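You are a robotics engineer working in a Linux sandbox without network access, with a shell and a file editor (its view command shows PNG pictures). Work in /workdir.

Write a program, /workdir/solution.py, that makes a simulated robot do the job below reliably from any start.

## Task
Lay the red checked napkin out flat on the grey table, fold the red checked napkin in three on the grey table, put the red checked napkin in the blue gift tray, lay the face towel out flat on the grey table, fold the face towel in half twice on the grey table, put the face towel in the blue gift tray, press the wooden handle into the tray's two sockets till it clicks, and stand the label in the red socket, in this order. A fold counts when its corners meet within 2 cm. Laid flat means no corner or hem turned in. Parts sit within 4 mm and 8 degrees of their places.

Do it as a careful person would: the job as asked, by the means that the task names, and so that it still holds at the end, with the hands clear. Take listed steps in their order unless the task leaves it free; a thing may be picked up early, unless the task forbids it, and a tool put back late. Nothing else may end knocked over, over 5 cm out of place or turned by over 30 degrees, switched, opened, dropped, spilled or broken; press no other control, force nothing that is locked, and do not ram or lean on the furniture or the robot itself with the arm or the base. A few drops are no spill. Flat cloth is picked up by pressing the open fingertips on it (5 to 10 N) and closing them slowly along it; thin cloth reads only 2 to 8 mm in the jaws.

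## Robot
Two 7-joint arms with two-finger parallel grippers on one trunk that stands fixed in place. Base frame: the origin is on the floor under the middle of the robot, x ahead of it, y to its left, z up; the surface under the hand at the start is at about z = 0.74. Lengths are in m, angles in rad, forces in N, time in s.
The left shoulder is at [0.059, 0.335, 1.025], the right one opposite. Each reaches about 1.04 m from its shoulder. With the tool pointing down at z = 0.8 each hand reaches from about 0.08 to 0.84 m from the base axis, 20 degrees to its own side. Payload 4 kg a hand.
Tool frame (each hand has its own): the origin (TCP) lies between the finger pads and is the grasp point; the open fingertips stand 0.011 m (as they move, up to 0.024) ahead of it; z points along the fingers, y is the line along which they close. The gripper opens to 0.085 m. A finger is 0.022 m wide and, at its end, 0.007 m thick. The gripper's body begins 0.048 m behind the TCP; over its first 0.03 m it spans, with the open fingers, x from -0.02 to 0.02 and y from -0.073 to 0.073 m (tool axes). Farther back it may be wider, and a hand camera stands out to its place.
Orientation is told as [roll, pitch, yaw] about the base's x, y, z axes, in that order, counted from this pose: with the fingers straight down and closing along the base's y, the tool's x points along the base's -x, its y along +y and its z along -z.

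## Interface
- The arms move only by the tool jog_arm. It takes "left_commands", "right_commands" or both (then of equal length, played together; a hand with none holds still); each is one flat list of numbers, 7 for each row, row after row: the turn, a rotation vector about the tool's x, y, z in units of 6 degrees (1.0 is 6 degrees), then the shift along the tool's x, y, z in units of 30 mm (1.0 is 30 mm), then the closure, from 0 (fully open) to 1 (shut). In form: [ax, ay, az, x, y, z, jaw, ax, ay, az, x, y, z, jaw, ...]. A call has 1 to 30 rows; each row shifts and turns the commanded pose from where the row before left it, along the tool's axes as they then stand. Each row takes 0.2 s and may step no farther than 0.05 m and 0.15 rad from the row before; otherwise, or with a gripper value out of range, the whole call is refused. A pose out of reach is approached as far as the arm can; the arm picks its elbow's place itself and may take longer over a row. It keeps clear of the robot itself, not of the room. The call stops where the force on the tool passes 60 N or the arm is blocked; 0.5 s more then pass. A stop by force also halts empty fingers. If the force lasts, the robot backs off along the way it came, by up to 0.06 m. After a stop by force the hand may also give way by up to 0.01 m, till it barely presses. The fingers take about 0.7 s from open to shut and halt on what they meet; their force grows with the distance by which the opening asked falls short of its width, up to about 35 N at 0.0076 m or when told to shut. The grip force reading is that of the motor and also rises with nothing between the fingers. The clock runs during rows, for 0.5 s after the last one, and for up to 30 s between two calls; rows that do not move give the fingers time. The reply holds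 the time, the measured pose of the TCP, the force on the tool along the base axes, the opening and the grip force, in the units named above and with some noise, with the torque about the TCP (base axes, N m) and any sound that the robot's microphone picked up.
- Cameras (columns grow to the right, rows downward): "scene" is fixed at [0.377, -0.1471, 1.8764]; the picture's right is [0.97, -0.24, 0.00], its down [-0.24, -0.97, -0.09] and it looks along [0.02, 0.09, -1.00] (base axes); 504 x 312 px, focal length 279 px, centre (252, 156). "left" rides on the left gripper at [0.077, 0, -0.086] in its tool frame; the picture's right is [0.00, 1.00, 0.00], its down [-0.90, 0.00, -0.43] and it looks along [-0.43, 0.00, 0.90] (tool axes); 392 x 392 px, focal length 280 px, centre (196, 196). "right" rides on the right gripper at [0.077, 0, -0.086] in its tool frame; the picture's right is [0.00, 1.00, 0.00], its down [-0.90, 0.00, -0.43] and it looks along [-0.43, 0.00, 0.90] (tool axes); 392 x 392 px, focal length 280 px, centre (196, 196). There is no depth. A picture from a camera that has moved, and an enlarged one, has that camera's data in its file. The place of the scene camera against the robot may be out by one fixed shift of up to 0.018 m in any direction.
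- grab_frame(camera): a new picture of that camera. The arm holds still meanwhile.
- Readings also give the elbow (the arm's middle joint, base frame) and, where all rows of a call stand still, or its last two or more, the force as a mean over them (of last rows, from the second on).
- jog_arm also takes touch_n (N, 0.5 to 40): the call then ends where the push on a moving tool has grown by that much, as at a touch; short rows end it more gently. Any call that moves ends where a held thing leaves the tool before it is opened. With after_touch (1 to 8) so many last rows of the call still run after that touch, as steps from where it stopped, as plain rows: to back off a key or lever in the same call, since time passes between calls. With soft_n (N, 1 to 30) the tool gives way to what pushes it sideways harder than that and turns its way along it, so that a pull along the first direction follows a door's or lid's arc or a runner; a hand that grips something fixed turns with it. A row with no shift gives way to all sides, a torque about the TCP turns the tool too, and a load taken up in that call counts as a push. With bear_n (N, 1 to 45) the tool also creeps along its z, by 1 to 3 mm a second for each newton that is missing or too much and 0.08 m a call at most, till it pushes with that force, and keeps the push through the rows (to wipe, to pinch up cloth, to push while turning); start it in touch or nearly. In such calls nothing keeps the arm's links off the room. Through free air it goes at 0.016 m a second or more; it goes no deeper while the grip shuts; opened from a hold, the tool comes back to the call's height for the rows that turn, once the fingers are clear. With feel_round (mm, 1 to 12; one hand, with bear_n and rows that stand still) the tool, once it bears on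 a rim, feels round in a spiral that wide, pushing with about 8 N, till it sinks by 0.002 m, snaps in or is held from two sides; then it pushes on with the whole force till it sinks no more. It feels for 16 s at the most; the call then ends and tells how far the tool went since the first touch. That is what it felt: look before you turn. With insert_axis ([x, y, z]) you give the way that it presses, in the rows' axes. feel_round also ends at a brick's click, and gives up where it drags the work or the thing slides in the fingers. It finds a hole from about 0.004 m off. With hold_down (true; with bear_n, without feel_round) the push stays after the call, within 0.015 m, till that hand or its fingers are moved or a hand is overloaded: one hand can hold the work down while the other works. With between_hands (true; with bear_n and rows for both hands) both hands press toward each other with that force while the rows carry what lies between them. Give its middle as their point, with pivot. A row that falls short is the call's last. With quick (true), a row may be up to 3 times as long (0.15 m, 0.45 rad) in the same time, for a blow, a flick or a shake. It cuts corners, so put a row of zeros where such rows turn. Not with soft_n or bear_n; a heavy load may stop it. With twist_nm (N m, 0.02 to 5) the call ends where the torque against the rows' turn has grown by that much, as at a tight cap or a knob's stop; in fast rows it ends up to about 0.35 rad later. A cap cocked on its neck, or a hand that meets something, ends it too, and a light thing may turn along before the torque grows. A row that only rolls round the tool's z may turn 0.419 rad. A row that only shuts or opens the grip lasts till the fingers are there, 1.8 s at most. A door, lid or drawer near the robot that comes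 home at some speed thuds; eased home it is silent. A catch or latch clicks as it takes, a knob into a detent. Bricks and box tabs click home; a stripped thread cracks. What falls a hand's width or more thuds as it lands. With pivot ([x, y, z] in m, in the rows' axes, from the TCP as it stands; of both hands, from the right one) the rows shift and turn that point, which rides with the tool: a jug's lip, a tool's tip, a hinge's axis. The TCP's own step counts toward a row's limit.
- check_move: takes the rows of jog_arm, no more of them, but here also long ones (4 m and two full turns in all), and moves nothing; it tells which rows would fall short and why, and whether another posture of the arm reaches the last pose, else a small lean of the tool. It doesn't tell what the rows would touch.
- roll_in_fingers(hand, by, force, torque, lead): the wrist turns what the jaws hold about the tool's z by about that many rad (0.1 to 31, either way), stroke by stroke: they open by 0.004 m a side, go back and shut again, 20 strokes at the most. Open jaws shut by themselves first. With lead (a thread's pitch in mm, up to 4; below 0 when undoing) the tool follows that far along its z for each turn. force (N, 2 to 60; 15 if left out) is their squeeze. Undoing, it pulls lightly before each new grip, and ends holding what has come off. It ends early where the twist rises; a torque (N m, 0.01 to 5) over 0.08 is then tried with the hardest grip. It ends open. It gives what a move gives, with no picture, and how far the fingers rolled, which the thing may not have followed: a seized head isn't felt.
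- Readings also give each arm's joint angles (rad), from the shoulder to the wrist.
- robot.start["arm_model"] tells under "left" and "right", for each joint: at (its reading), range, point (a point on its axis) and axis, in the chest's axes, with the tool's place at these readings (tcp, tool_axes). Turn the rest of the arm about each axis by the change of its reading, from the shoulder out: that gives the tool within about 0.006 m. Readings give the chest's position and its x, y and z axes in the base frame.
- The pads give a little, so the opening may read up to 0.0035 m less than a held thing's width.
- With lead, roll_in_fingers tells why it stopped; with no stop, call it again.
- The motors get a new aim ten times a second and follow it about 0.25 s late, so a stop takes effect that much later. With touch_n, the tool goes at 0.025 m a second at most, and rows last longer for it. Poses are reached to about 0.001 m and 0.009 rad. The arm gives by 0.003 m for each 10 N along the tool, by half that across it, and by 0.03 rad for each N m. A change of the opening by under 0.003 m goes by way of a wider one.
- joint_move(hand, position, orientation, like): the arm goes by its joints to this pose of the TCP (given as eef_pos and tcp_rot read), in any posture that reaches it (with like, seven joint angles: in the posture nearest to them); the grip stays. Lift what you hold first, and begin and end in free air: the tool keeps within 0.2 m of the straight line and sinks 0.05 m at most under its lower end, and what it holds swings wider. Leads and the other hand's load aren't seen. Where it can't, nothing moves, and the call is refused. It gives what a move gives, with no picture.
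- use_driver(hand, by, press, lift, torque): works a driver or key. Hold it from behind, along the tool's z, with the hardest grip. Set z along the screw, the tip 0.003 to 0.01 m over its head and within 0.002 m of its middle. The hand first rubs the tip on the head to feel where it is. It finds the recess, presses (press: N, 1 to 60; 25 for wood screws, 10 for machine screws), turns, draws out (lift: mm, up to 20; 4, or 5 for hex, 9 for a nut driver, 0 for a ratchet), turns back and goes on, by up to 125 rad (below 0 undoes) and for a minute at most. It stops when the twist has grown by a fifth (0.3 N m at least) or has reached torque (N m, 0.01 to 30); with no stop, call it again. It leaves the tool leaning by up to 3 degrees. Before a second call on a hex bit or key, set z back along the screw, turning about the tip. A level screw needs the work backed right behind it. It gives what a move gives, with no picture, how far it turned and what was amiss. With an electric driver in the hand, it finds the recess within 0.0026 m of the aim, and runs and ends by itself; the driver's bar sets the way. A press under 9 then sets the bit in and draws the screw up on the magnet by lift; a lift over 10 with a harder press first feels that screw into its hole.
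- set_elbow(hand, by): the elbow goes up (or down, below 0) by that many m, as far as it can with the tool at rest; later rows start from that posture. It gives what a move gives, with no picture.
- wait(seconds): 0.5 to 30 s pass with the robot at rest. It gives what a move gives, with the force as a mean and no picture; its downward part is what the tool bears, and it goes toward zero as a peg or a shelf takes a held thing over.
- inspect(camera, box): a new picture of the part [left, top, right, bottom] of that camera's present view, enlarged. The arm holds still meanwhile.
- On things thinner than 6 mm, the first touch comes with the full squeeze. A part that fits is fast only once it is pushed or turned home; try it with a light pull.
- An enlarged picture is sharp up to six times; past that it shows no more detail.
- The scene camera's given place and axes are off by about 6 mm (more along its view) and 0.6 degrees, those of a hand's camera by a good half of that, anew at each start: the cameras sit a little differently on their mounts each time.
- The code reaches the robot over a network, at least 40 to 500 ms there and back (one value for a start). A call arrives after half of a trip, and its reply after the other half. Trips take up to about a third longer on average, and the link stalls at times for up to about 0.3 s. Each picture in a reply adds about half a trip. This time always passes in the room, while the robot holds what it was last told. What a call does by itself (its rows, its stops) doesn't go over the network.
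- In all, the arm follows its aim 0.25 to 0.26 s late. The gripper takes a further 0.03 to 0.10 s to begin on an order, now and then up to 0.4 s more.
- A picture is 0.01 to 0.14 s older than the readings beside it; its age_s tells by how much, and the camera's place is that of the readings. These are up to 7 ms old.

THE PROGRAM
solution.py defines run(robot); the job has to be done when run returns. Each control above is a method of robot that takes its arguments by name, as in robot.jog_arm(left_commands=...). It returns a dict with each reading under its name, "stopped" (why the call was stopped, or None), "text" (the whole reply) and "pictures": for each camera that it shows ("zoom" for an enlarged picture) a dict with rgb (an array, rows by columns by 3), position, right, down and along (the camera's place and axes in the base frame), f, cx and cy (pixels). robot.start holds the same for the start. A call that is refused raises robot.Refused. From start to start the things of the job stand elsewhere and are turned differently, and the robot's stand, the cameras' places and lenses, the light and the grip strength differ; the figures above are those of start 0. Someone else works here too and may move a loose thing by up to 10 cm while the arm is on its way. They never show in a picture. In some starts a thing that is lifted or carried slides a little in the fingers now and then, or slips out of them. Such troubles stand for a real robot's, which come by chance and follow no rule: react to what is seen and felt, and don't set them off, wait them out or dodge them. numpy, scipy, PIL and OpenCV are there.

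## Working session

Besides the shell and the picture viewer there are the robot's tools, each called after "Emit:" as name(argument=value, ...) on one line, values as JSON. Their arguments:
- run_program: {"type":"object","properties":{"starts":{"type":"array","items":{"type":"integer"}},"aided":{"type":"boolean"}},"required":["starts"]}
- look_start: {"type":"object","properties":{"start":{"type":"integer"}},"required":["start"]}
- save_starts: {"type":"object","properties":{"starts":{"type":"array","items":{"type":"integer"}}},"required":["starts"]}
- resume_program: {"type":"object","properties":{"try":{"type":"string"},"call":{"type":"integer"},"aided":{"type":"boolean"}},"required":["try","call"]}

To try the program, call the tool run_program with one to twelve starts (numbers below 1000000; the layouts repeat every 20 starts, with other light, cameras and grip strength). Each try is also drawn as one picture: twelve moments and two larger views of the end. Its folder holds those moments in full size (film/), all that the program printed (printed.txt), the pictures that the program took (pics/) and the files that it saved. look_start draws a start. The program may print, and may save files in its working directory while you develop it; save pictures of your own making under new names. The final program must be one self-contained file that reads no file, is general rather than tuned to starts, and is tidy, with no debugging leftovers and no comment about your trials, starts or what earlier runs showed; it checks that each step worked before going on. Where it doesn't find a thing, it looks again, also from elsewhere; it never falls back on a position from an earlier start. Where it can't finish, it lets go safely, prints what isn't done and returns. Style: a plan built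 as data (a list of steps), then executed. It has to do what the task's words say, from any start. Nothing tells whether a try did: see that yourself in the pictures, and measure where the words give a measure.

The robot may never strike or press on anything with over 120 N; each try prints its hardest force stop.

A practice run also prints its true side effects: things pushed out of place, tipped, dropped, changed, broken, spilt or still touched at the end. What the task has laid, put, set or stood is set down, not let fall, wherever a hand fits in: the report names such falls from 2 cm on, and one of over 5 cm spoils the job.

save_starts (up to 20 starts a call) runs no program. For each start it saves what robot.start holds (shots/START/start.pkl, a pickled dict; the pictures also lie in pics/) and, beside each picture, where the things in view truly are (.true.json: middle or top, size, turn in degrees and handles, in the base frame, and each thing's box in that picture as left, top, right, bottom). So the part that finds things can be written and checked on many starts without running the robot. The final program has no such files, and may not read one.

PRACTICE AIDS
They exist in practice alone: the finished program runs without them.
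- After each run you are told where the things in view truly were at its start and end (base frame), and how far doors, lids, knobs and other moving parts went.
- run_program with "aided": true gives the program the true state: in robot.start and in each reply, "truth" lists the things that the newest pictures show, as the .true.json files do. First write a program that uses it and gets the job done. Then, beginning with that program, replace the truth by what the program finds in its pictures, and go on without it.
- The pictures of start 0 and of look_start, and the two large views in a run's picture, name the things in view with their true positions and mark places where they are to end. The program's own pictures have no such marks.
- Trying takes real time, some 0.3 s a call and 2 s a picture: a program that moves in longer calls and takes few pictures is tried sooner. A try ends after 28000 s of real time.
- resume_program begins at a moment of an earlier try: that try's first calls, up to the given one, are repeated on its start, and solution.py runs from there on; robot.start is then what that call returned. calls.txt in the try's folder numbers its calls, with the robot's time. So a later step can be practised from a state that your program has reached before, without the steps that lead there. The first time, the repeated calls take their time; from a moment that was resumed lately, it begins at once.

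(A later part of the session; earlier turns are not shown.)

```bash
cd /workdir && cat src/58_parts.py src/47_things.py src/40_room.py
```

```text
# ------------------------------------------------------ the handle and the label

# A part's own frame is that of the tool which holds it by its head: x runs across it, y through it and z toward its tips.
Part = namedtuple("Part", "name seat length tips radius colour socket_colour depth forces marks rests holds rolls widths")
Mark = namedtuple("Mark", "colour points weight")     # where a colour shows on a part or, with a weight below zero, does not
Held = namedtuple("Held", "point axes")       # the middle between a part's tips and its axes, in the tool frame


def patch(xs, zs):
    return np.array([(x, 0, z) for x in xs for z in zs])


def arches(*offsets):
    """Lines that run along the handle, this far outside its middle line."""
    turns, legs = np.linspace(0, np.pi, 17), np.linspace(0.088, 0.134, 4)
    return np.vstack([line for d in offsets for line in (
        np.c_[(HANDLE_SPAN / 2 + d) * np.cos(turns), 0 * turns, 0.074 - (0.076 + d) * np.sin(turns)],
        patch([HANDLE_SPAN / 2 + d, -HANDLE_SPAN / 2 - d], legs))])


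STICK = np.linspace(0.028, 0.075, 10)
HANDLE = Part("wooden handle", HANDLE_SEAT, 0.138, (-HANDLE_SPAN / 2, HANDLE_SPAN / 2), 0.006, is_dark_wood, is_wood, 0.03, (20, 30, 40),
              marks=[Mark(is_dark_wood, arches(-0.004, 0.004), 1), Mark(is_dark_wood, arches(-0.011, 0.011), -0.7)],
              rests=[(1, 0), (1.3, 0), (2, 0)],
              holds=[(0.1105, 0.1, 0), (-0.1105, 0.1, 0), (0.078, 0.02, 0.97), (-0.078, 0.02, -0.97), (0, -0.002, QUARTER)],
              rolls=[0], widths=(0.0085, 0.017))
LABEL = Part("label", LABEL_SEAT, 0.078, (0.0,), 0.0025, is_stick, is_red, 0.022, (4,),
             marks=[Mark(is_stick, patch([0], STICK), 0.6), Mark(is_stick, patch([-0.007, 0.007], STICK), -0.55),
                    Mark(is_card, patch(np.linspace(-0.022, 0.022, 6), np.linspace(-0.009, 0.018, 4)), 0.4),
                    Mark(is_card, np.r_[patch([-0.031, 0.031], [-0.007, 0.005, 0.017]), patch([-0.02, -0.01, 0.01, 0.02], [-0.018, 0.027])], -0.3)],
             rests=[(1, 0), (1.3, 0), (2, 0), (0, 0), (1.2, 1)],
             holds=[(0, 0.048, 0), (0, 0.036, 0), (0, 0.066, 0)],
             rolls=np.arange(-3, 4) * QUARTER / 3, widths=(0.002, 0.006))
FOOT_Z = 0.748                                # of a part that stands in the holder
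DOWN = np.array([0.0, 0.0, -1.0])


def showing(view, colour):
    """Which pixels have this colour."""
    tones = tones_of(view.rgb)
    red, yellow, _ = np.moveaxis(tones - grey_of(tones[view.free > 0]), -1, 0)
    return (colour(red, yellow) & (view.free > 0)).astype(np.uint8)


def shaft_in(view, tip, colour):
    """For the shaft that ends near this point: the normal of the plane through it and the camera, and the ray to its end."""
    mask = cv2.morphologyEx(showing(view, colour), cv2.MORPH_OPEN, np.ones((5, 5))) > 0
    end, above = view.project([tip, tip - 0.02 * DOWN])
    scale, down = np.linalg.norm(end - above) / 0.02, unit(end - above)
    near = np.linalg.norm(np.moveaxis(np.indices(mask.shape)[::-1], 0, -1) - above, axis=-1) < 0.025 * scale
    pixels = np.argwhere(largest(mask, near))[:, ::-1]
    for _ in range(2):
        along, across = pixels @ down, pixels @ left_of(down)
        last = along.max(initial=0)
        shaft = (along < last - 0.009 * scale) & (along > last - 0.032 * scale)
        if shaft.sum() < 200 or np.std(across[shaft]) > 0.009 * scale:
            return None
        slope, offset = np.polyfit(along[shaft], across[shaft], 1)
        end, down = last * down + (offset + slope * last) * left_of(down), unit(down + slope * left_of(down))
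    return unit(np.cross(view.ray(end), view.ray(end - 50 * down))), unit(view.ray(end))


def pose_in(views, part, place, solids, chance):
    """The part's axes and origin, near this place and outside the solids, that agree best with these views, and how well, from 0 to 1."""
    def is_taken(points):
        return np.min([solid.distance(points) for solid in solids], axis=0) < 0.003

    def blurred(images, by):
        return [cv2.GaussianBlur(image.astype(np.float32), (0, 0), by) for image in images]

    def shown(images, points):
        pixels = [view.project(points).astype(np.float32) for view in views]
        return np.array([cv2.remap(image, at[..., 0], at[..., 1], cv2.INTER_LINEAR) for image, at in zip(images, pixels)])

    def settled(turns, middles):
        """The best of the poses that a swarm finds which starts from these."""
        for scatter in 0.84 ** np.arange(21):
            placed = [middles[:, None] + (mark.points - centre) @ turns.inv().as_matrix() for mark in part.marks]
            lift = np.zeros((len(middles), 1, 3))
            lift[..., 2] = np.maximum(TABLE_Z + 0.003 - np.hstack(placed[::2])[..., 2].min(1, keepdims=True), 0)
            scores = sum(mark.weight * shown(layers[mark.colour], points + lift).mean((0, 2)) for mark, points in zip(part.marks, placed))
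            middles = middles + lift[:, 0]
            scores = scores - is_taken(middles)
            best = np.tile(np.argsort(-scores)[:200], 8)
            found = turns[best[0]].as_matrix(), middles[best[0]] - turns[best[0]].apply(centre), float(scores[best[0]])
            jolts = chance.normal(0, scatter, (len(best), 6)) * (np.arange(len(best)) >= 200)[:, None]
            turns, middles = Rotation.from_rotvec(0.1 * jolts[:, :3]) * turns[best], middles[best] + 0.005 * jolts[:, 3:]
        return found

    layers = {colour: blurred([showing(view, colour) for view in views], 1.2) for colour in {mark.colour for mark in part.marks}}
    colour, body, _ = part.marks[0]
    width = views[0].f * 2 * part.radius / (views[0].eye[2] - TABLE_Z)
    slender = [layer - wide for layer, wide in zip(layers[colour], blurred(layers[colour], 0.75 * width))]
    spots, centre = np.argwhere(slender[0] > 0.25)[:, ::-1], body.mean(0)
    spots = spots[np.linalg.norm(views[0].on_level(spots, TABLE_Z + 0.03) - place, axis=1) < 0.25]
    if len(spots) == 0:
        return np.eye(3), np.zeros(3), 0.0
    levels = TABLE_Z + 0.004 + 0.16 * chance.random((30000, 1)) ** 1.5
    seeds = np.c_[views[0].on_level(chance.choice(spots, len(levels)), levels), levels]
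    seeds, count, found = seeds[np.argsort(is_taken(seeds) - shown(slender, seeds[:, None]).min(0)[:, 0])[:800]], 12000, []
    for rest in part.rests:
        slant = QUARTER * np.array(rest) + chance.uniform(-1, 1, (count, 2)) ** 3 * [0.5, 0.3]
        turns = Rotation.from_euler("ZXZ", np.c_[chance.uniform(0, 2 * np.pi, count), slant])
        found.append(settled(turns, chance.choice(seeds, count) - turns.apply(chance.choice(body, count) - centre)))
    return max(found, key=lambda f: f[2])


# ------------------------------------------------- finding and sliding things

HOLDER_SIZE = (0.313, 0.049, 0.764)            # length, width, height of the top
TRAY_SIZE = (0.356, 0.2, 0.797)
MAT_SIZE = (0.19, 0.19, 0.743)
TRAY_FLOOR, SOCKET_TOP, HANDLE_TOP, CADDY_TOP = 0.743, 0.792, 0.892, 0.85
HANDLE_SPAN = 0.221                           # between its legs, and between the wooden sockets
RED_SOCKET = -0.185                           # from the tray's middle, along it
HANDLE_SEAT, LABEL_SEAT = 0.024, -0.135       # from the holder's middle, along it
LANE_OFFSET = 0.29                            # from the tray's middle to that of the free table beside it
HOLDER_AWAY, HOLDER_AT_HAND = 0.765, 0.61     # x at which the holder leaves room for a cloth, and at which it is in easy reach


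def is_wood(red, yellow):
    return (red > 0.06) & (yellow > 0.17) & (yellow < 0.66) & (red > 0.3 * yellow)


def is_dark_wood(red, yellow):
    return (red > 0.23) & (yellow > 0.18) & (red > 0.6 * yellow) & (red < 1.6 * yellow)


def is_stick(red, yellow):
    return (red > 0.04) & (red < 0.56 * yellow) & (yellow > 0.2) & (yellow < 0.68)


def is_card(red, yellow):
    return (red > 0) & (red < 0.12) & (yellow > 0.05) & (yellow < 0.24)


def is_red(red, yellow):
    return (red > 0.4) & (yellow < 0.25)


def hull_of(mask):
    hull = np.zeros(mask.shape, np.uint8)
    if mask.any():
        cv2.fillConvexPoly(hull, cv2.convexHull(cv2.findNonZero(mask.astype(np.uint8))), 1)
    return hull > 0


def holder_mask(m):
    return largest(opened(closed(m.seen & is_wood(m.red, m.yellow), 0.004), 0.013))


def tray_mask(m):
    blue = opened(m.over_table & (m.yellow < -0.12) & (m.red < -0.04) & (m.light > -1.8), 0.001)
    return hull_of(blue & largest(grown(blue, 0.016), blue))


def caddy_mask(m):
    green = opened(m.seen & (m.red < -0.25) & (m.yellow > 0.05), 0.003)
    yellow = opened(m.seen & (m.yellow > 0.42) & (m.red > -0.05), 0.002)
    weave = green & grown(yellow & ~grown(opened(yellow, 0.018), 0.02), 0.02)
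    return hull_of(weave & largest(grown(weave, 0.012), weave))


def block_of(outline, top):
    """The box of this height that shows as this outline. A side that faces the camera shows its foot."""
    edges, eye = sorted(outline.edges(), key=lambda e: -e.length), outline.map.view.eye
    away = [(eye[:2] - e.middle) @ e.inward for e in edges]
    middles = [e.middle + (a < 0) * (e.middle - eye[:2]) * (top - TABLE_Z) / (eye[2] - top) for e, a in zip(edges, away)]
    frame = Block(outline.middle, bearing(edges[np.argmin(away[:2])].way), 0, 0, top)
    sides, ends = frame.local(middles[:2])[:, 1], frame.local(middles[2:])[:, 0]
    log('block', frame.at(ends.mean(), sides.mean()), np.degrees(frame.angle), np.ptp(ends), np.ptp(sides))
    return Block(frame.at(ends.mean(), sides.mean()), frame.angle, np.ptp(ends), np.ptp(sides), top)


def mat_in(m, colour):
    """The square that holds the most of this colour and the least of the bare table, or None."""
    weave = closed(colour & largest(grown(colour, 0.01), colour), 0.015)
    if weave.sum() * CELL ** 2 < 0.001:
        return None
    bare = m.seen & ~weave & opened((np.abs(m.red) < 0.05) & (np.abs(m.yellow) < 0.05), 0.008)
    evidence, centre = weave * np.float32(1) - bare, np.argwhere(weave).mean(0)
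    fits, side = [], int(MAT_SIZE[0] / CELL / 2)
    for angle in np.radians(np.arange(-45, 45, 2)):
        axes = np.array([heading(angle), heading(angle + QUARTER)]) * 2
        cells = (centre + np.moveaxis(np.mgrid[-100:101, -100:101], 0, -1) @ axes).astype(np.float32)
        score = cv2.blur(cv2.remap(evidence, cells[..., 1], cells[..., 0], cv2.INTER_LINEAR), (side, side), borderType=cv2.BORDER_CONSTANT)
        fits.append((score.max(), angle, m.place(cells[score > score.max() - 0.002].mean(0))))
    _, angle, middle = max(fits, key=lambda fit: fit[0])
    return Block(middle, angle, *MAT_SIZE)


class Things:
    """Finds the tray, the holder, the caddy and the mats, and slides loose things over the table."""

    def __init__(self, worker):
        self.worker, self.arms = worker, worker.arms
        self.tray = self.holder = self.holder_home = None
        self.mat_homes = []
        self.loaded = True                    # whether the handle stands in the holder

    def find(self, name, mask, size, last, turn=0.0):
        """Yields the thing's box and the map that shows it, for as long as there is another place to look from."""
        for _ in range(2):
            for outline in self.worker.sightings(mask, size[2], last and last.middle, turn):
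                block = block_of(outline, size[2])
                if abs(block.length - size[0]) < 0.015 and -0.016 < block.width - size[1] < 0.028:
                    yield Block(block.at(0, min(0.0, size[1] - block.width) / 2), block.angle, *size), outline.map
        raise StepFailed("the %s is nowhere to be seen" % name)

    def find_tray(self):
        """The tray, with its red socket at the back of its length."""
        for tray, m in self.find("gift tray", tray_mask, TRAY_SIZE, self.tray, QUARTER):
            red = tray.local(m.place(np.argwhere(is_red(m.red, m.yellow) & m.seen)))
            counts = [(np.linalg.norm(red - [end * RED_SOCKET, 0], axis=1) < 0.012).sum() for end in (1, -1)]
            if max(counts) > 60 or self.tray:
                tray.angle = nearest_turn(tray.angle, self.tray.angle, np.pi) if self.tray else nearest_turn(tray.angle + np.pi * np.argmax(counts), 0)
                break
        self.tray, blocks = tray, self.worker.blocks
        for side in (1, -1):
            blocks["tray side", side] = Block(tray.at(0, side * (tray.width / 2 - 0.005)), tray.angle, tray.length, 0.01, tray.top)
            blocks["tray end", side] = Block(tray.at(side * (tray.length / 2 - 0.005)), tray.angle, 0.01, tray.width, tray.top)
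            blocks["socket", side] = Block(tray.at(0, side * HANDLE_SPAN / 2), tray.angle, 0.02, 0.026, SOCKET_TOP)
        blocks["red socket"] = Block(tray.at(RED_SOCKET), tray.angle, 0.016, 0.016, SOCKET_TOP)
        compare(self, 'gift tray', tray)
        return tray

    def find_holder(self):
        """The holder; its length points from the label's place toward the handle's."""
        for holder, m in self.find("holder", holder_mask, HOLDER_SIZE, self.holder):
            if self.holder:
                holder.angle = nearest_turn(holder.angle, self.holder.angle, np.pi)
                break
            band = holder.local(m.place(np.argwhere(opened(m.seen & is_dark_wood(m.red, m.yellow), 0.002))))
            legs = [(np.linalg.norm(band - [end * (HANDLE_SEAT + HANDLE_SPAN / 2), 0], axis=1) < 0.012).sum() for end in (1, -1)]
            if np.ptp(legs) > 40:
                holder.angle = nearest_turn(holder.angle + np.pi * np.argmax(legs), 0)
                break
        self.holder = self.worker.blocks["holder"] = holder
        self.worker.blocks["handle"] = Block(holder.middle, holder.angle, holder.length, 0.02, HANDLE_TOP if self.loaded else holder.top)
        compare(self, 'trimmings holder', holder)
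        return holder

    def find_caddy(self):
        """Notes the caddy, if there is one, as something to keep clear of."""
        for outline in self.worker.sightings(caddy_mask, CADDY_TOP, CADDY_LOOKOUT):
            caddy = block_of(outline, CADDY_TOP)
            self.worker.blocks["caddy"] = Block(caddy.middle, caddy.angle, caddy.length + 0.025, caddy.width + 0.02, CADDY_TOP)
            compare(self, 'woven caddy', self.worker.blocks["caddy"])
            return

    def find_mats(self):
        """The green and the blue mat; None for one that is hidden."""
        self.worker.go({"left": self.worker.over("left", LOOKOUTS[1], 1.14)}, self.worker.spare_fingers())
        m = Map(self.worker.picture("left"), MAT_SIZE[2], (TABLE_X[0] - 0.02, 0.8), (self.worker.lane, TABLE_Y[1]))
        mats = [mat_in(m, colour) for colour in mat_colours(m)]
        for mat in mats: compare(self, 'woven table mat', mat)
        return mats

    def survey(self):
        self.worker.lane = self.find_tray().middle[1] + LANE_OFFSET
        self.find_caddy()
        self.mat_homes = self.find_mats()

    def slide_holder(self, holder, middle, angle):
        """Slides the holder over the table: by the legs of the handle while that stands in it, else by its body."""
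        def carried(p, share):
            frame = Block(holder.middle + (middle - holder.middle) * share, holder.angle + (angle - holder.angle) * share, *HOLDER_SIZE)
            return pose(frame.at(*holder.local(p[:2])), p[2], p[3] + frame.angle - holder.angle, p[4])

        arms, yaw = self.arms, nearest_turn(holder.angle, -QUARTER, np.pi)
        if self.loaded:
            legs = [holder.at(HANDLE_SEAT) + heading(yaw) * HANDLE_SPAN / 2 * -SIDE[h] for h in HANDS]
            poses, gap = {h: pose(leg, holder.top + 0.031, yaw + QUARTER, -0.78) for h, leg in zip(HANDS, legs)}, 0.028
        else:
            poses, gap = {"right": fingertips_at(holder.middle, TABLE_Z + 0.005, yaw, opening=holder.width)}, FULL_OPENING
        gaps = {h: gap for h in poses}
        if self.worker.go({h: [drawn_back(p, 0.22), drawn_back(p, 0.04)] for h, p in poses.items()}, gaps):
            arms.move(poses, speed=0.025, touch_n=4)
            if all(arms.arrived(h, p) for h, p in poses.items()):
                arms.hold({h: 0 for h in poses}, 4); state(arms, 'gripped', list(poses))
                if all(arms.opening(h) > 0.008 for h in poses):
                    self.holder_home = self.holder_home or holder
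                    arms.move({h: [carried(p, share) for share in (0.33, 0.67, 1)] for h, p in poses.items()}, speed=0.06, spin=0.2)
                    state(arms, 'slid', list(poses))
                arms.hold(gaps, 3)
        arms.move({h: [drawn_back(arms.aim[h], 0.05), shifted(drawn_back(arms.aim[h], 0.1), dz=0.1)] for h in poses}, speed=0.12)

    def bring_holder(self, middle, angle):
        """Slides the holder to this place, until it is seen there."""
        for _ in range(5):
            holder = self.find_holder()
            angle = nearest_turn(angle, holder.angle, np.pi)
            if np.linalg.norm(holder.middle - middle) < 0.012 and abs(holder.angle - angle) < 0.08:
                return
            self.worker.relax(HANDS)
            self.slide_holder(holder, middle, angle)
            self.holder = Block(middle, angle, *HOLDER_SIZE)
        raise StepFailed("the holder does not slide to where it should")

    def holder_to(self, x):
        self.bring_holder(np.array([x, self.worker.lane + 0.015]), QUARTER)

    def holder_back(self):
        if self.holder_home:
            self.bring_holder(self.holder_home.middle, self.holder_home.angle)

    def slide_mat(self, mat, middle, angle):
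        """Presses the open fingertips on the mat and draws it to this place."""
        arms, hand = self.arms, "left"
        start = fingertips_at(mat.middle, mat.top, 0.5, opening=FULL_OPENING)
        if self.worker.go({hand: [shifted(start, dz=0.2), shifted(start, dz=0.012)]}, {hand: FULL_OPENING}):
            arms.move({hand: shifted(start, dz=-0.003)}, speed=0.02, touch_n=3)
            arms.hold({hand: FULL_OPENING}, 4, bear_n=8)
            arms.move({hand: arms.aim[hand] + pose(middle - mat.middle, 0, angle - mat.angle)}, speed=0.03, spin=0.2, bear_n=8)
        arms.move({hand: shifted(arms.aim[hand], dz=0.15)})

    def mats_back(self):
        """Slides each mat that was pulled along with a cloth back to its place."""
        if not self.mat_homes:
            return
        for _ in range(4):
            strays = [(mat, place.middle, nearest_turn(place.angle, mat.angle, QUARTER))
                      for mat, place in zip(self.find_mats(), self.mat_homes) if mat and place]
            strays = [(mat, middle, angle) for mat, middle, angle in strays if np.linalg.norm(mat.middle - middle) > 0.025 or abs(mat.angle - angle) > 0.25]
            if not strays:
                return
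            self.slide_mat(*strays[0])
        raise StepFailed("a mat does not slide back to its place")


# ------------------------------------------------------- things on the table

class Block:
    """An upright box on the table; its length runs along `angle`."""

    def __init__(self, middle, angle, length, width, top):
        self.middle, self.angle = np.array(middle[:2], float), angle
        self.length, self.width, self.top = length, width, top

    def local(self, xy):
        return (np.asarray(xy) - self.middle) @ np.array([heading(self.angle), heading(self.angle + QUARTER)]).T

    def at(self, along, across=0.0):
        return self.middle + along * heading(self.angle) + across * heading(self.angle + QUARTER)

    def distance(self, points):
        beyond = np.c_[np.abs(self.local(points[:, :2])) - [self.length / 2, self.width / 2], points[:, 2] - self.top]
        return np.linalg.norm(np.maximum(beyond, 0), axis=1)


def hand_spheres(p, opening):
    """Balls (middle, radius) that together cover the gripper, its camera and the wrist."""
    balls = [(0, 0, z, 0.046) for z in (-0.11, -0.15, -0.19, -0.23, -0.27)] + [(0.085, 0, -0.1, 0.03), (0.05, 0, -0.11, 0.025)]
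    for side in (1, -1):
        balls += [(0, side * (opening / 2 + 0.002), 0.008, 0.012), (0, side * (opening / 2 + 0.008), -0.015, 0.015),
                  (0, side * (opening / 2 + 0.014), -0.04, 0.02), (0, side * 0.045, -0.068, 0.028)]
    balls = np.array(balls)
    return p[:3] + balls[:, :3] @ axes_of(p).T, balls[:, 3]


def clearance(p, opening, blocks):
    middles, radii = hand_spheres(p, opening)
    return min([(block.distance(middles) - radii).min() for block in blocks], default=1.0)


def hands_apart(p, q, opening):
    (middles_p, radii), (middles_q, _) = hand_spheres(p, opening), hand_spheres(q, opening)
    radii[:5] += 0.009
    return (np.linalg.norm(middles_p[:, None] - middles_q, axis=-1) - radii[:, None] - radii).min()
```

```bash
cd /workdir && cat src/50_cloth.py src/54_fold.py
```

```text
# ------------------------------------------------------------ cloth handling

Pinch = namedtuple("Pinch", "gap margin force tilt")      # margin: from the rim to the outer finger's pad
Cloth = namedtuple("Cloth", "name side thickness pinch wad mask checked")      # wad: the least that a sound pinch reads
Grip = namedtuple("Grip", "poses bites pinch")

NAPKIN = Cloth("red checked napkin", 0.263, 0.002, Pinch(0.032, 0.007, 7, 0), 0.0012, napkin_mask, True)
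TOWEL = Cloth("face towel", 0.277, 0.004, Pinch(0.03, 0.009, 7, 0), 0.003, towel_mask, False)
PRESS = Pinch(0.012, 0.012, 4, 0)
AHEAD, LEFT = np.array([1.0, 0.0]), np.array([0.0, 1.0])


def lean_for(spacing):
    """How far two hands that stand this far apart lean outward, so that their cameras clear each other."""
    return float(np.clip(np.arccos(np.clip((spacing / 2 - 0.01) / 0.13, -1, 1)) - 0.725, 0.0, 0.62))


def side_by_side(middle, z, turn, spacing, twists=(0, 0)):
    """Poses for two hands that lean away from each other; their fingers close along `turn`."""
    poses = {}
    for hand, twist in zip(HANDS, twists):
        lean = lean_for(spacing)
        pitch, roll = np.arctan(np.tan(lean) * np.cos(twist)), np.arcsin(np.sin(lean) * np.sin(twist))
        poses[hand] = fingertips_at(middle + SIDE[hand] * spacing / 2 * heading(turn + QUARTER), z,
                                    turn + SIDE[hand] * QUARTER + twist, pitch, roll)
    return poses


def spot_of(bite, pinch):
    return bite.at + bite.inward * (pinch.gap / 2 + pinch.margin)


class ClothWork:
    """Finding, pinching, lifting and laying one cloth."""

    def __init__(self, things, cloth):
        self.things, self.worker, self.arms, self.cloth = things, things.worker, things.arms, cloth
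        self.at = LOOKOUTS[1]                 # where to look first
        self.outline = None                   # as last seen, till a hand comes near
        self.base = TABLE_Z
        self.parts = (1, 1)                   # into how many parts the folds divide its two sides

    @property
    def layers(self):
        return self.parts[0] * self.parts[1]

    @property
    def lane(self):
        return self.worker.lane

    def top(self):
        return self.base + self.cloth.thickness * self.layers

    def wipe_hands(self):
        """Draws each open hand low over the table, so that cloth that clings to it comes off."""
        for hand in HANDS:
            spots = [fingertips_at((x, self.lane + dy), TABLE_Z + z, SIDE[hand] * 1.2, pitch) for x, dy, z, pitch in
                     ((0.4, 0, 0.25, 0), (0.42, 0, 0.03, 0), (0.5, 0.06, 0.03, 0.4), (0.56, -0.06, 0.03, -0.4), (0.62, 0, 0.03, 0), (0.6, 0, 0.25, 0))]
            self.worker.go({hand: spots}, {hand: FULL_OPENING})

    def look(self):
        """Finds the cloth where it was left, or else anywhere on the table."""
        for _ in range(2):
            for outline in self.worker.sightings(self.cloth.mask, self.top(), self.at):
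                self.outline, self.at = outline, outline.middle
                log('area', outline.area, 'len', np.array([e.length for e in outline.edges()]), 'fault', np.array([e.fault for e in outline.edges()]), 'mid', outline.middle, outline.whole)
                true_corners(self, outline)
                return outline
            self.wipe_hands()
        raise StepFailed("the %s is nowhere to be seen" % self.cloth.name)

    # Choosing how the hands stand.

    def pinch_poses(self, hand, bite, yaw, pinch):
        """The poses with this yaw, upright ones first, in which the hand can pinch the rim here."""
        reach, spot = self.arms.reach[hand], spot_of(bite, pinch)
        if spot[0] - pinch.gap / 2 < TABLE_X[0] + 0.008:
            return []
        z = self.base if pinch.tilt > 0 else self.top()
        roll = pinch.tilt * np.sign(heading(yaw + QUARTER) @ bite.inward)
        poses = [fingertips_at(spot, z, yaw, pitch, roll, pinch.gap) for pitch in (0, 0.15, -0.15, 0.3, -0.3, 0.45, -0.45, 0.6, -0.6)]
        return [p for p in poses if reach.can_wind(p) and max(reach.shortfall(p), reach.shortfall(shifted(p, dz=0.05))) <= 0
                and clearance(p, pinch.gap, self.worker.blocks.values()) > 0.004]

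    def all_pinch_poses(self, hand, bite, pinch):
        yaws = [nearest_turn(bearing(bite.inward) + way * QUARTER, SIDE[hand] * 2.2) for way in (1, -1)]
        return [p for yaw in yaws for p in self.pinch_poses(hand, bite, yaw, pinch)]

    def one_hand_grip(self, bite, pinch, hands=HANDS):
        """The easiest hand and pose to pinch the rim here with fingers that close across it, or None."""
        options = [(3 * abs(p[4]) + 0.15 * abs(p[3]) - SIDE[h] * (p[1] + 0.1) * 3, Grip({h: p}, {h: bite}, pinch))
                   for h in hands if h == "left" or len(hands) == 1 or bite.at[1] < 0.05 for p in self.all_pinch_poses(h, bite, pinch)]
        return min(options, key=lambda o: o[0])[1] if options else None

    def steady_grip(self, bites, pinch, travel, turn=0.0):
        """The easiest poses for two hands to pinch the rim at these places, then go this far and turn this much, or None."""
        options = []
        for order in (bites, bites[::-1]):
            across = order[0].at - order[1].at
            if abs(nearest_turn(bearing(across) - QUARTER, 0)) > 1.95:
                continue
            choices = [[p for p in self.all_pinch_poses(h, b, pinch) if self.arms.reach[h].can_wind(p + [*travel, 0, turn, 0, 0])]
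                       for h, b in zip(HANDS, order)]
            for p, q in itertools.product(*choices):
                short = sum(max(0, self.arms.reach[h].shortfall(shifted(r, *travel, 0.03))) for h, r in zip(HANDS, (p, q)))
                cost = abs(p[4]) + abs(q[4]) + 0.12 * (abs(p[3]) + abs(q[3])) + 8 * short + 0.2 * unit(across)[0]
                options.append((cost, Grip(dict(left=p, right=q), dict(zip(HANDS, order)), pinch)))
        return next((g for _, g in sorted(options, key=lambda o: o[0]) if hands_apart(*g.poses.values(), pinch.gap) > 0.015), None)

    def lifting_grip(self, bites, pinch):
        """The easiest poses for two hands to pinch the rim at these places and bring it side by side, or None."""
        options = []
        for order, way in itertools.product((bites, bites[::-1]), (1, -1)):
            turn = nearest_turn(bearing(spot_of(order[0], pinch) - spot_of(order[1], pinch)) - QUARTER, 0)
            askew = [nearest_turn(bearing(-way * b.inward) - turn, 0) for b in order]
            if abs(turn) > 1.95 or np.abs(askew).sum() > 3.3:
                continue
            choices = [self.pinch_poses(h, b, turn + SIDE[h] * QUARTER + a, pinch) for h, b, a in zip(HANDS, order, askew)]
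            for p, q in sorted(itertools.product(*choices), key=lambda pq: pq[0][4] ** 2 + pq[1][4] ** 2):
                if hands_apart(p, q, pinch.gap) > 0.015:
                    cost = abs(p[4]) + abs(q[4]) + 0.3 * abs(turn) + np.abs(askew).sum()
                    options.append((cost, Grip(dict(left=p, right=q), dict(zip(HANDS, order)), pinch)))
                    break
        return min(options, key=lambda o: o[0])[1] if options else None

    # Taking hold and letting go.

    def press_on(self, poses, pinch):
        """Sets the open fingertips down from just above and presses them on the cloth."""
        self.arms.move({h: shifted(p, dz=-0.002) for h, p in poses.items()}, speed=0.02, touch_n=4)
        self.arms.hold({h: pinch.gap for h in poses}, 3, bear_n=pinch.force)
        state(self.arms, 'touch', list(poses))

    def come_over(self, grip):
        self.outline = None
        return self.worker.go({h: [shifted(p, dz=max(CARRY_Z - p[2], 0.1)), shifted(p, dz=0.012)] for h, p in grip.poses.items()},
                              {h: grip.pinch.gap for h in grip.poses})

    @staticmethod
    def inner_side(grip, hand):
        return np.sign(heading(grip.poses[hand][3] + QUARTER) @ grip.bites[hand].inward)

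    def work_fingers(self, grip, hands, gap, rows=4, **options):
        """Opens or shuts the fingers while the inner ones stand still."""
        arms, tracks, gaps = self.arms, {}, {}
        for hand in hands:
            inward = self.inner_side(grip, hand) * heading(arms.aim[hand][3] + QUARTER)
            gaps[hand] = np.linspace(arms.gap[hand], gap, rows + 1)[1:]
            tracks[hand] = [shifted(arms.aim[hand], *(inward * (arms.gap[hand] - g) / 2)) for g in gaps[hand]]
        arms.play(tracks, gaps, **options)

    def take(self, grip, tries, thickness):
        """Pinches the cloth and tells whether every hand holds this much of it."""
        arms, pinch, poses = self.arms, grip.pinch, grip.poses
        if not self.come_over(grip):
            return False
        for attempt in range(tries):
            log('pinch', tuple(pinch), attempt)
            self.press_on(poses, pinch)
            self.work_fingers(grip, poses, 0, bear_n=pinch.force)
            state(arms, 'shut', list(poses))
            arms.move({h: shifted(arms.aim[h], *(grip.bites[h].inward * 0.003), 0.012) for h in poses}, speed=0.04)
            state(arms, 'lifted', list(poses))
            poses = {h: shifted(p, *(grip.bites[h].inward * 0.004 * (pinch.margin < 0.02))) for h, p in poses.items() if arms.opening(h) < thickness}
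            if not poses or attempt == tries - 1:
                break
            partly = [h for h in poses if arms.holding(h)]
            if partly:
                arms.move({h: shifted(arms.aim[h], *(grip.bites[h].inward * -0.003), -0.011) for h in partly}, speed=0.04)
                self.press_open(grip, partly)
            pinch = pinch._replace(gap=pinch.gap + 0.004, force=pinch.force + 2)
            poses = {h: p + [0, 0, 0, 0, 0, 0.06 * self.inner_side(grip, h)] for h, p in poses.items()}
            arms.move({h: shifted(p, dz=0.012) for h, p in poses.items()}, {h: pinch.gap for h in poses})
        return not poses

    def let_go(self, hands):
        """Opens the fingers, rises and opens them fully, so that nothing clings to them."""
        arms = self.arms
        arms.hold({h: max(0.04, arms.gap[h]) for h in hands})
        arms.move({h: shifted(arms.aim[h], dz=max(0.0, 0.93 - arms.aim[h][2])) for h in hands})
        arms.hold({h: FULL_OPENING for h in hands})

    def press_open(self, grip, hands):
        """Undoes the pinch: the fingertips press on the cloth again and spread it."""
        self.arms.hold({h: 0 for h in hands}, 3, bear_n=3)
        self.work_fingers(grip, hands, grip.pinch.gap, bear_n=3)
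        self.arms.move({h: shifted(self.arms.aim[h], dz=0.02) for h in hands})


Fold = namedtuple("Fold", "edge pinch thickness offset sweep parts")      # offset: where the edge lands, from its opposite one

RIDGE = 0.018                                 # how high a pinch stands up between the fingers
HEM_SCOOP = Pinch(0.055, -0.006, 8, 0.13)     # the outer finger stands on the table and sweeps up all the layers
STRIP_SCOOP = Pinch(0.05, -0.004, 8, 0.08)
SQUARE_SCOOP = Pinch(0.05, -0.008, 8, 0.25)
# The inner layer of a second fold comes out too long; the first fold shifts it, so that both its ends share the excess.
FIRST_FOLD = Fold(AHEAD, TOWEL.pinch, TOWEL.wad, (0.009, -0.011), 0.025, (2, 1))
SECOND_FOLD = Fold(LEFT, HEM_SCOOP, 0.0055, (-0.002, -0.007), 0.0, (2, 2))


class Folding(Spreading):
    """Folds a flat cloth and brings it into the tray."""

    misfolds = 0                              # seen so far

    def check_shape(self, slack=0.0):
        """Looks at the cloth, which has to lie as the rectangle that its folds make, with its top layer reaching into the corners."""
        edges, leeway = sorted(self.look().edges(), key=lambda e: e.length), min(0.0165 + 0.001 * self.misfolds, 0.0195)
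        errors = [e.length - self.cloth.side / n - 0.002 for e, n in zip(edges, np.repeat(self.parts, 2))]
        draw(self.outline, [], 'o'); log('#shape', self.parts, np.round(np.array(errors) * 1000), round(max(e.fault for e in edges) * 1000)); record(self)
        if max(*np.abs(errors), *(e.fault for e in edges)) > 0.017 + slack:
            raise StepFailed("the corners of the %s do not meet" % self.cloth.name)
        if self.layers > 1 and not self.cloth.checked:
            face = self.outline.top_face().edges()
            short = max(min(np.linalg.norm(e.ends[0] - f.ends[0]) for f in face) for e in edges)
            log('#face', round(short * 1000), round(max(f.fault for f in face) * 1000))
            if max(short, *(f.fault for f in face)) > leeway:
                self.misfolds += 1
                raise StepFailed("the top layer of the %s falls short" % self.cloth.name)

    def pick_up(self, grip_for, thickness):
        """Pinches the cloth with the grip chosen for its outline, and tells both. A vain pinch leaves it as it lay."""
        for _ in range(3):
            if self.outline is None:
                self.check_shape()
            outline, grip = self.outline, grip_for(self.outline)
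            if grip is None:
                break
            log('fold', tuple(grip.pinch), np.round(list(grip.poses.values()), 2).tolist())
            if self.take(grip, 2, thickness):
                return outline, grip
            if self.arms.holders():
                self.press_open(grip, self.arms.holders())
            self.let_go(grip.poses)
        self.awkward = True
        raise StepFailed("the %s is not to be pinched with all its layers" % self.cloth.name)

    def bear(self, paths, **options):
        """Moves the hands that hold the cloth."""
        reply = self.arms.move(paths, **options)
        if reply["stopped"] or not all(map(self.arms.holding, paths)):
            state(self.arms, 'hang', list(paths))
            self.at = tips_of(self.arms.aim[next(iter(paths))])[:2]
            raise StepFailed("the %s slipped out of the fingers" % self.cloth.name)

    def glide(self, grip, lines, path, speed=0.08):
        """Goes through (way, height) along each hand's line (start, direction)."""
        self.bear({h: [fingertips_at(start + way * s, TABLE_Z + z, *grip.poses[h][3:5]) for s, z in path]
                   for h, (start, way) in lines.items()}, speed=speed)

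    def lines_across(self, outline, edge, grip, offset=(0, 0)):
        """For each hand, the line from its place on this edge to the matching place on the opposite one."""
        lines = {}
        for hand, bite in grip.bites.items():
            start, end = (min((b.at for b in e.bites(0.0155)), key=lambda at: abs((at - bite.at) @ edge.way))
                          for e in (edge, outline.edge(edge.inward)))
            lines[hand] = start, (end + 1.2 * np.array(offset) - start) / self.cloth.side
        return lines

    def release(self, outward, sweep, gap=0.05):
        """Opens both hands this far, while the inner fingers tip the standing fold outward; then they rise, and open so that nothing clings."""
        arms = self.arms
        state(arms, 'down')
        arms.hold({h: 0.02 if sweep else gap for h in HANDS})
        if sweep:
            gaps = np.linspace(0.02, gap, 5)[1:]
            ways = np.linspace(0, sweep + (gap - 0.02) / 2, 5)[1:]
            arms.play({h: [shifted(arms.aim[h], *(outward * way)) for way in ways] for h in HANDS}, {h: gaps for h in HANDS})
        if gap < 0.05:
            arms.move({h: shifted(arms.aim[h], dz=0.012) for h in HANDS})
            arms.move({h: shifted(arms.aim[h], *(outward * (gap - 0.05) / 2), 0.004) for h in HANDS}, {h: 0.05 for h in HANDS}, speed=0.03)
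        arms.move({h: shifted(arms.aim[h], dz=0.05) for h in HANDS})
        arms.hold({h: FULL_OPENING for h in HANDS})
        middle = np.mean([arms.aim[h][:2] for h in HANDS], axis=0)
        arms.move({h: shifted(arms.aim[h], *(0.03 * unit(arms.aim[h][:2] - middle)), 0.09) for h in HANDS})

    def fold_in_half(self, fold):
        side, level = self.cloth.side, self.cloth.thickness * self.layers * 2
        radius = side / 2 - fold.pinch.margin - fold.pinch.gap
        outline, grip = self.pick_up(lambda o: self.steady_grip(o.edge(fold.edge).bites(0.014), fold.pinch, -2 * radius * fold.edge), fold.thickness)
        edge = outline.edge(fold.edge)
        self.glide(grip, self.lines_across(outline, edge, grip, fold.offset),
                   [(side / 2 - radius * np.cos(t), level + max(0.004, 0.7 * radius * np.sin(t))) for t in np.linspace(0, np.pi, 9)[1:]])
        self.release(edge.inward, fold.sweep)
        self.parts, self.at = fold.parts, outline.middle + edge.inward * side / 4
        self.check_shape()

    def hem_below(self, hand, start, way):
        """How far along this line the cloth on the table begins, seen from the hand that holds its upper part."""
        here = tips_of(self.arms.aim[hand])[:2]
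        m = Map(self.worker.picture(hand), TABLE_Z + 0.002, (here[0] - 0.13, here[0] + 0.13), (here[1] - 0.13, here[1] + 0.13))
        points = m.place(np.argwhere(self.cloth.mask(m))) - start
        aside = np.abs(points @ left_of(unit(way)))
        firsts = [(points[np.abs(aside - d) < 0.001] @ way).min(initial=1.0) / (way @ way) for d in np.arange(0.016, 0.06, 0.002)]
        return float(np.percentile(firsts, 35))

    def fold_in_three(self):
        """Lifts the cloth at a third of its length, lays the long part out and folds back over it with the short part tucked in."""
        third = self.cloth.side / 3
        drop = third - RIDGE
        outline, grip = self.pick_up(lambda o: self.steady_grip(o.edge(AHEAD).bites(0.014), Pinch(2 * RIDGE, drop, 7, 0), -0.07 * AHEAD), self.cloth.wad)
        edge = outline.edge(AHEAD)
        lines, first = self.lines_across(outline, edge, grip), edge.middle[0] - 0.535
        self.glide(grip, lines, [(third + RIDGE, 0.06), (first, third + drop + 0.014)], 0.1)
        self.settle(HANDS)
        self.glide(grip, lines, [(first + 0.004, third + drop + 0.004), (first + third + 0.016, drop), (first + 0.045, 0.052)], 0.06)
        hems = {h: np.clip(self.hem_below(h, *lines[h]), first - 0.03, first + 0.02) for h in HANDS}
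        log('# hems', np.array(list(hems.values())) - first)
        lines = {h: (start + way * hems[h], way) for h, (start, way) in lines.items()}
        self.glide(grip, lines, [(RIDGE + 0.012, 0.03), (RIDGE, 3 * self.cloth.thickness + 0.003)], 0.06)
        self.release(-edge.inward, 0.025, 0.02)
        self.parts, self.at = (3, 1), edge.middle + edge.inward * (first + third / 2)
        self.check_shape()

    def check_in_tray(self, tray, floor):
        self.at, self.base = tray.middle, floor
        self.check_shape(0.005)
        tray = self.things.find_tray()
        if (np.abs(tray.local(self.outline.ring)) > [tray.length / 2, tray.width / 2]).any():
            raise StepFailed("the %s hangs over the tray's rim" % self.cloth.name)

    def strip_into_tray(self):
        """Lets the strip hang from both hands by its closed edge, turns it to run along the tray and lays it across the floor."""
        def turn_for(outline):
            return nearest_turn(tray.angle - bearing(outline.edge(AHEAD).way), QUARTER, np.pi)

        arms, tray = self.arms, self.things.find_tray()
        outline, grip = self.pick_up(lambda o: self.steady_grip(o.edge(AHEAD).bites(0.02), STRIP_SCOOP, -0.15 * LEFT, turn_for(o) + 0.3), 0.0026)
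        edge, turn = outline.edge(AHEAD), turn_for(outline)
        left, right = (tips_of(arms.aim[h])[:2] for h in HANDS)
        middle, half = (left + right) / 2, (left - right) / 2
        drop, outward = self.cloth.side / 3 - grip.pinch.gap - grip.pinch.margin + 0.003, -heading(bearing(edge.inward) + turn)
        touch, high = tray.at(-0.015) - outward * 0.057, tray.top + drop + 0.05
        stations = [(middle + edge.inward * 0.03, 0, TABLE_Z + drop + 0.01), (middle + edge.inward * 0.03, 0, high)]
        stations += [(middle + (touch - middle) * t ** 2, t, high) for t in np.linspace(0, 1, 7)[1:]]
        stations += [(touch, 1, TRAY_FLOOR + drop + 0.025), (touch + outward * (drop + 0.012), 1, TRAY_FLOOR + 0.022),
                     (touch + outward * (drop + 0.02), 1, TRAY_FLOOR + 0.011)]
        paths = {h: [self.worker.reaching(h, centre + SIDE[h] * (np.linalg.norm(half) - 0.001) * heading(bearing(half) + turn * t), z,
                                          arms.aim[h][3] + turn * t, arms.aim[h][4] * (1 - t)) for centre, t, z in stations] for h in HANDS}
        self.bear({h: p[:-2] for h, p in paths.items()}, speed=0.12, spin=0.45)
        state(arms, 'hang')
        self.settle(HANDS)
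        arms.move({h: p[-2:] for h, p in paths.items()}, speed=0.06)
        self.release(outward, 0.025, 0.02)
        arms.move({"left": shifted(arms.aim["left"], 0, 0.2, 0.06), "right": shifted(arms.aim["right"], dz=0.1)})
        self.check_in_tray(tray, TRAY_FLOOR)

    def square_into_tray(self):
        """Lets the folded cloth hang by its last crease and lays it along the tray, on top of what lies there.

        Scooping the crease up draws the top layer back; a backward lean of the hand lets it slide forward again."""
        arms, hand, tray, floor = self.arms, "right", self.things.find_tray(), TRAY_FLOOR + 0.008
        outline, grip = self.pick_up(lambda o: self.one_hand_grip(Bite(o.edge(LEFT).middle, o.edge(LEFT).inward), SQUARE_SCOOP, [hand]), 0.008)
        here, inward, length = arms.aim[hand], outline.edge(LEFT).inward, outline.edge(AHEAD).length
        drop, yaw = length - grip.pinch.gap - grip.pinch.margin, nearest_turn(tray.angle - QUARTER, -0.9, np.pi)
        side = self.inner_side(grip, hand)
        start, along, lean = tips_of(here)[:2], -side * heading(yaw + QUARTER), -side * 0.6
        touch, level, high = tray.middle - along * (length / 2 + 0.02), floor + self.layers * self.cloth.thickness, floor + drop + 0.03
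        path = [fingertips_at(start + inward * drop * (1 - np.cos(t)) * 0.7, TABLE_Z + 0.02 + drop * np.sin(t), here[3]) for t in (0.5, 1, QUARTER)]
        path += [shifted(path[-1], dz=0.075), fingertips_at(touch, TABLE_Z + drop + 0.095, yaw), fingertips_at(touch, high, yaw, 0, lean)]
        self.bear({hand: path}, speed=0.12, spin=0.6)
        state(arms, 'hang', [hand])
        self.settle([hand])
        arms.move({hand: [fingertips_at(touch + along * (drop + 0.03) * np.sin(t * QUARTER), high + (level - high) * t, yaw, 0, lean * (1 - t * t))
                          for t in np.linspace(0, 1, 6)[1:]]}, speed=0.07)
        state(arms, 'down', [hand])
        self.work_fingers(grip, [hand], grip.pinch.gap)
        arms.move({hand: shifted(arms.aim[hand], dz=0.15)})
        self.check_in_tray(tray, floor)
```

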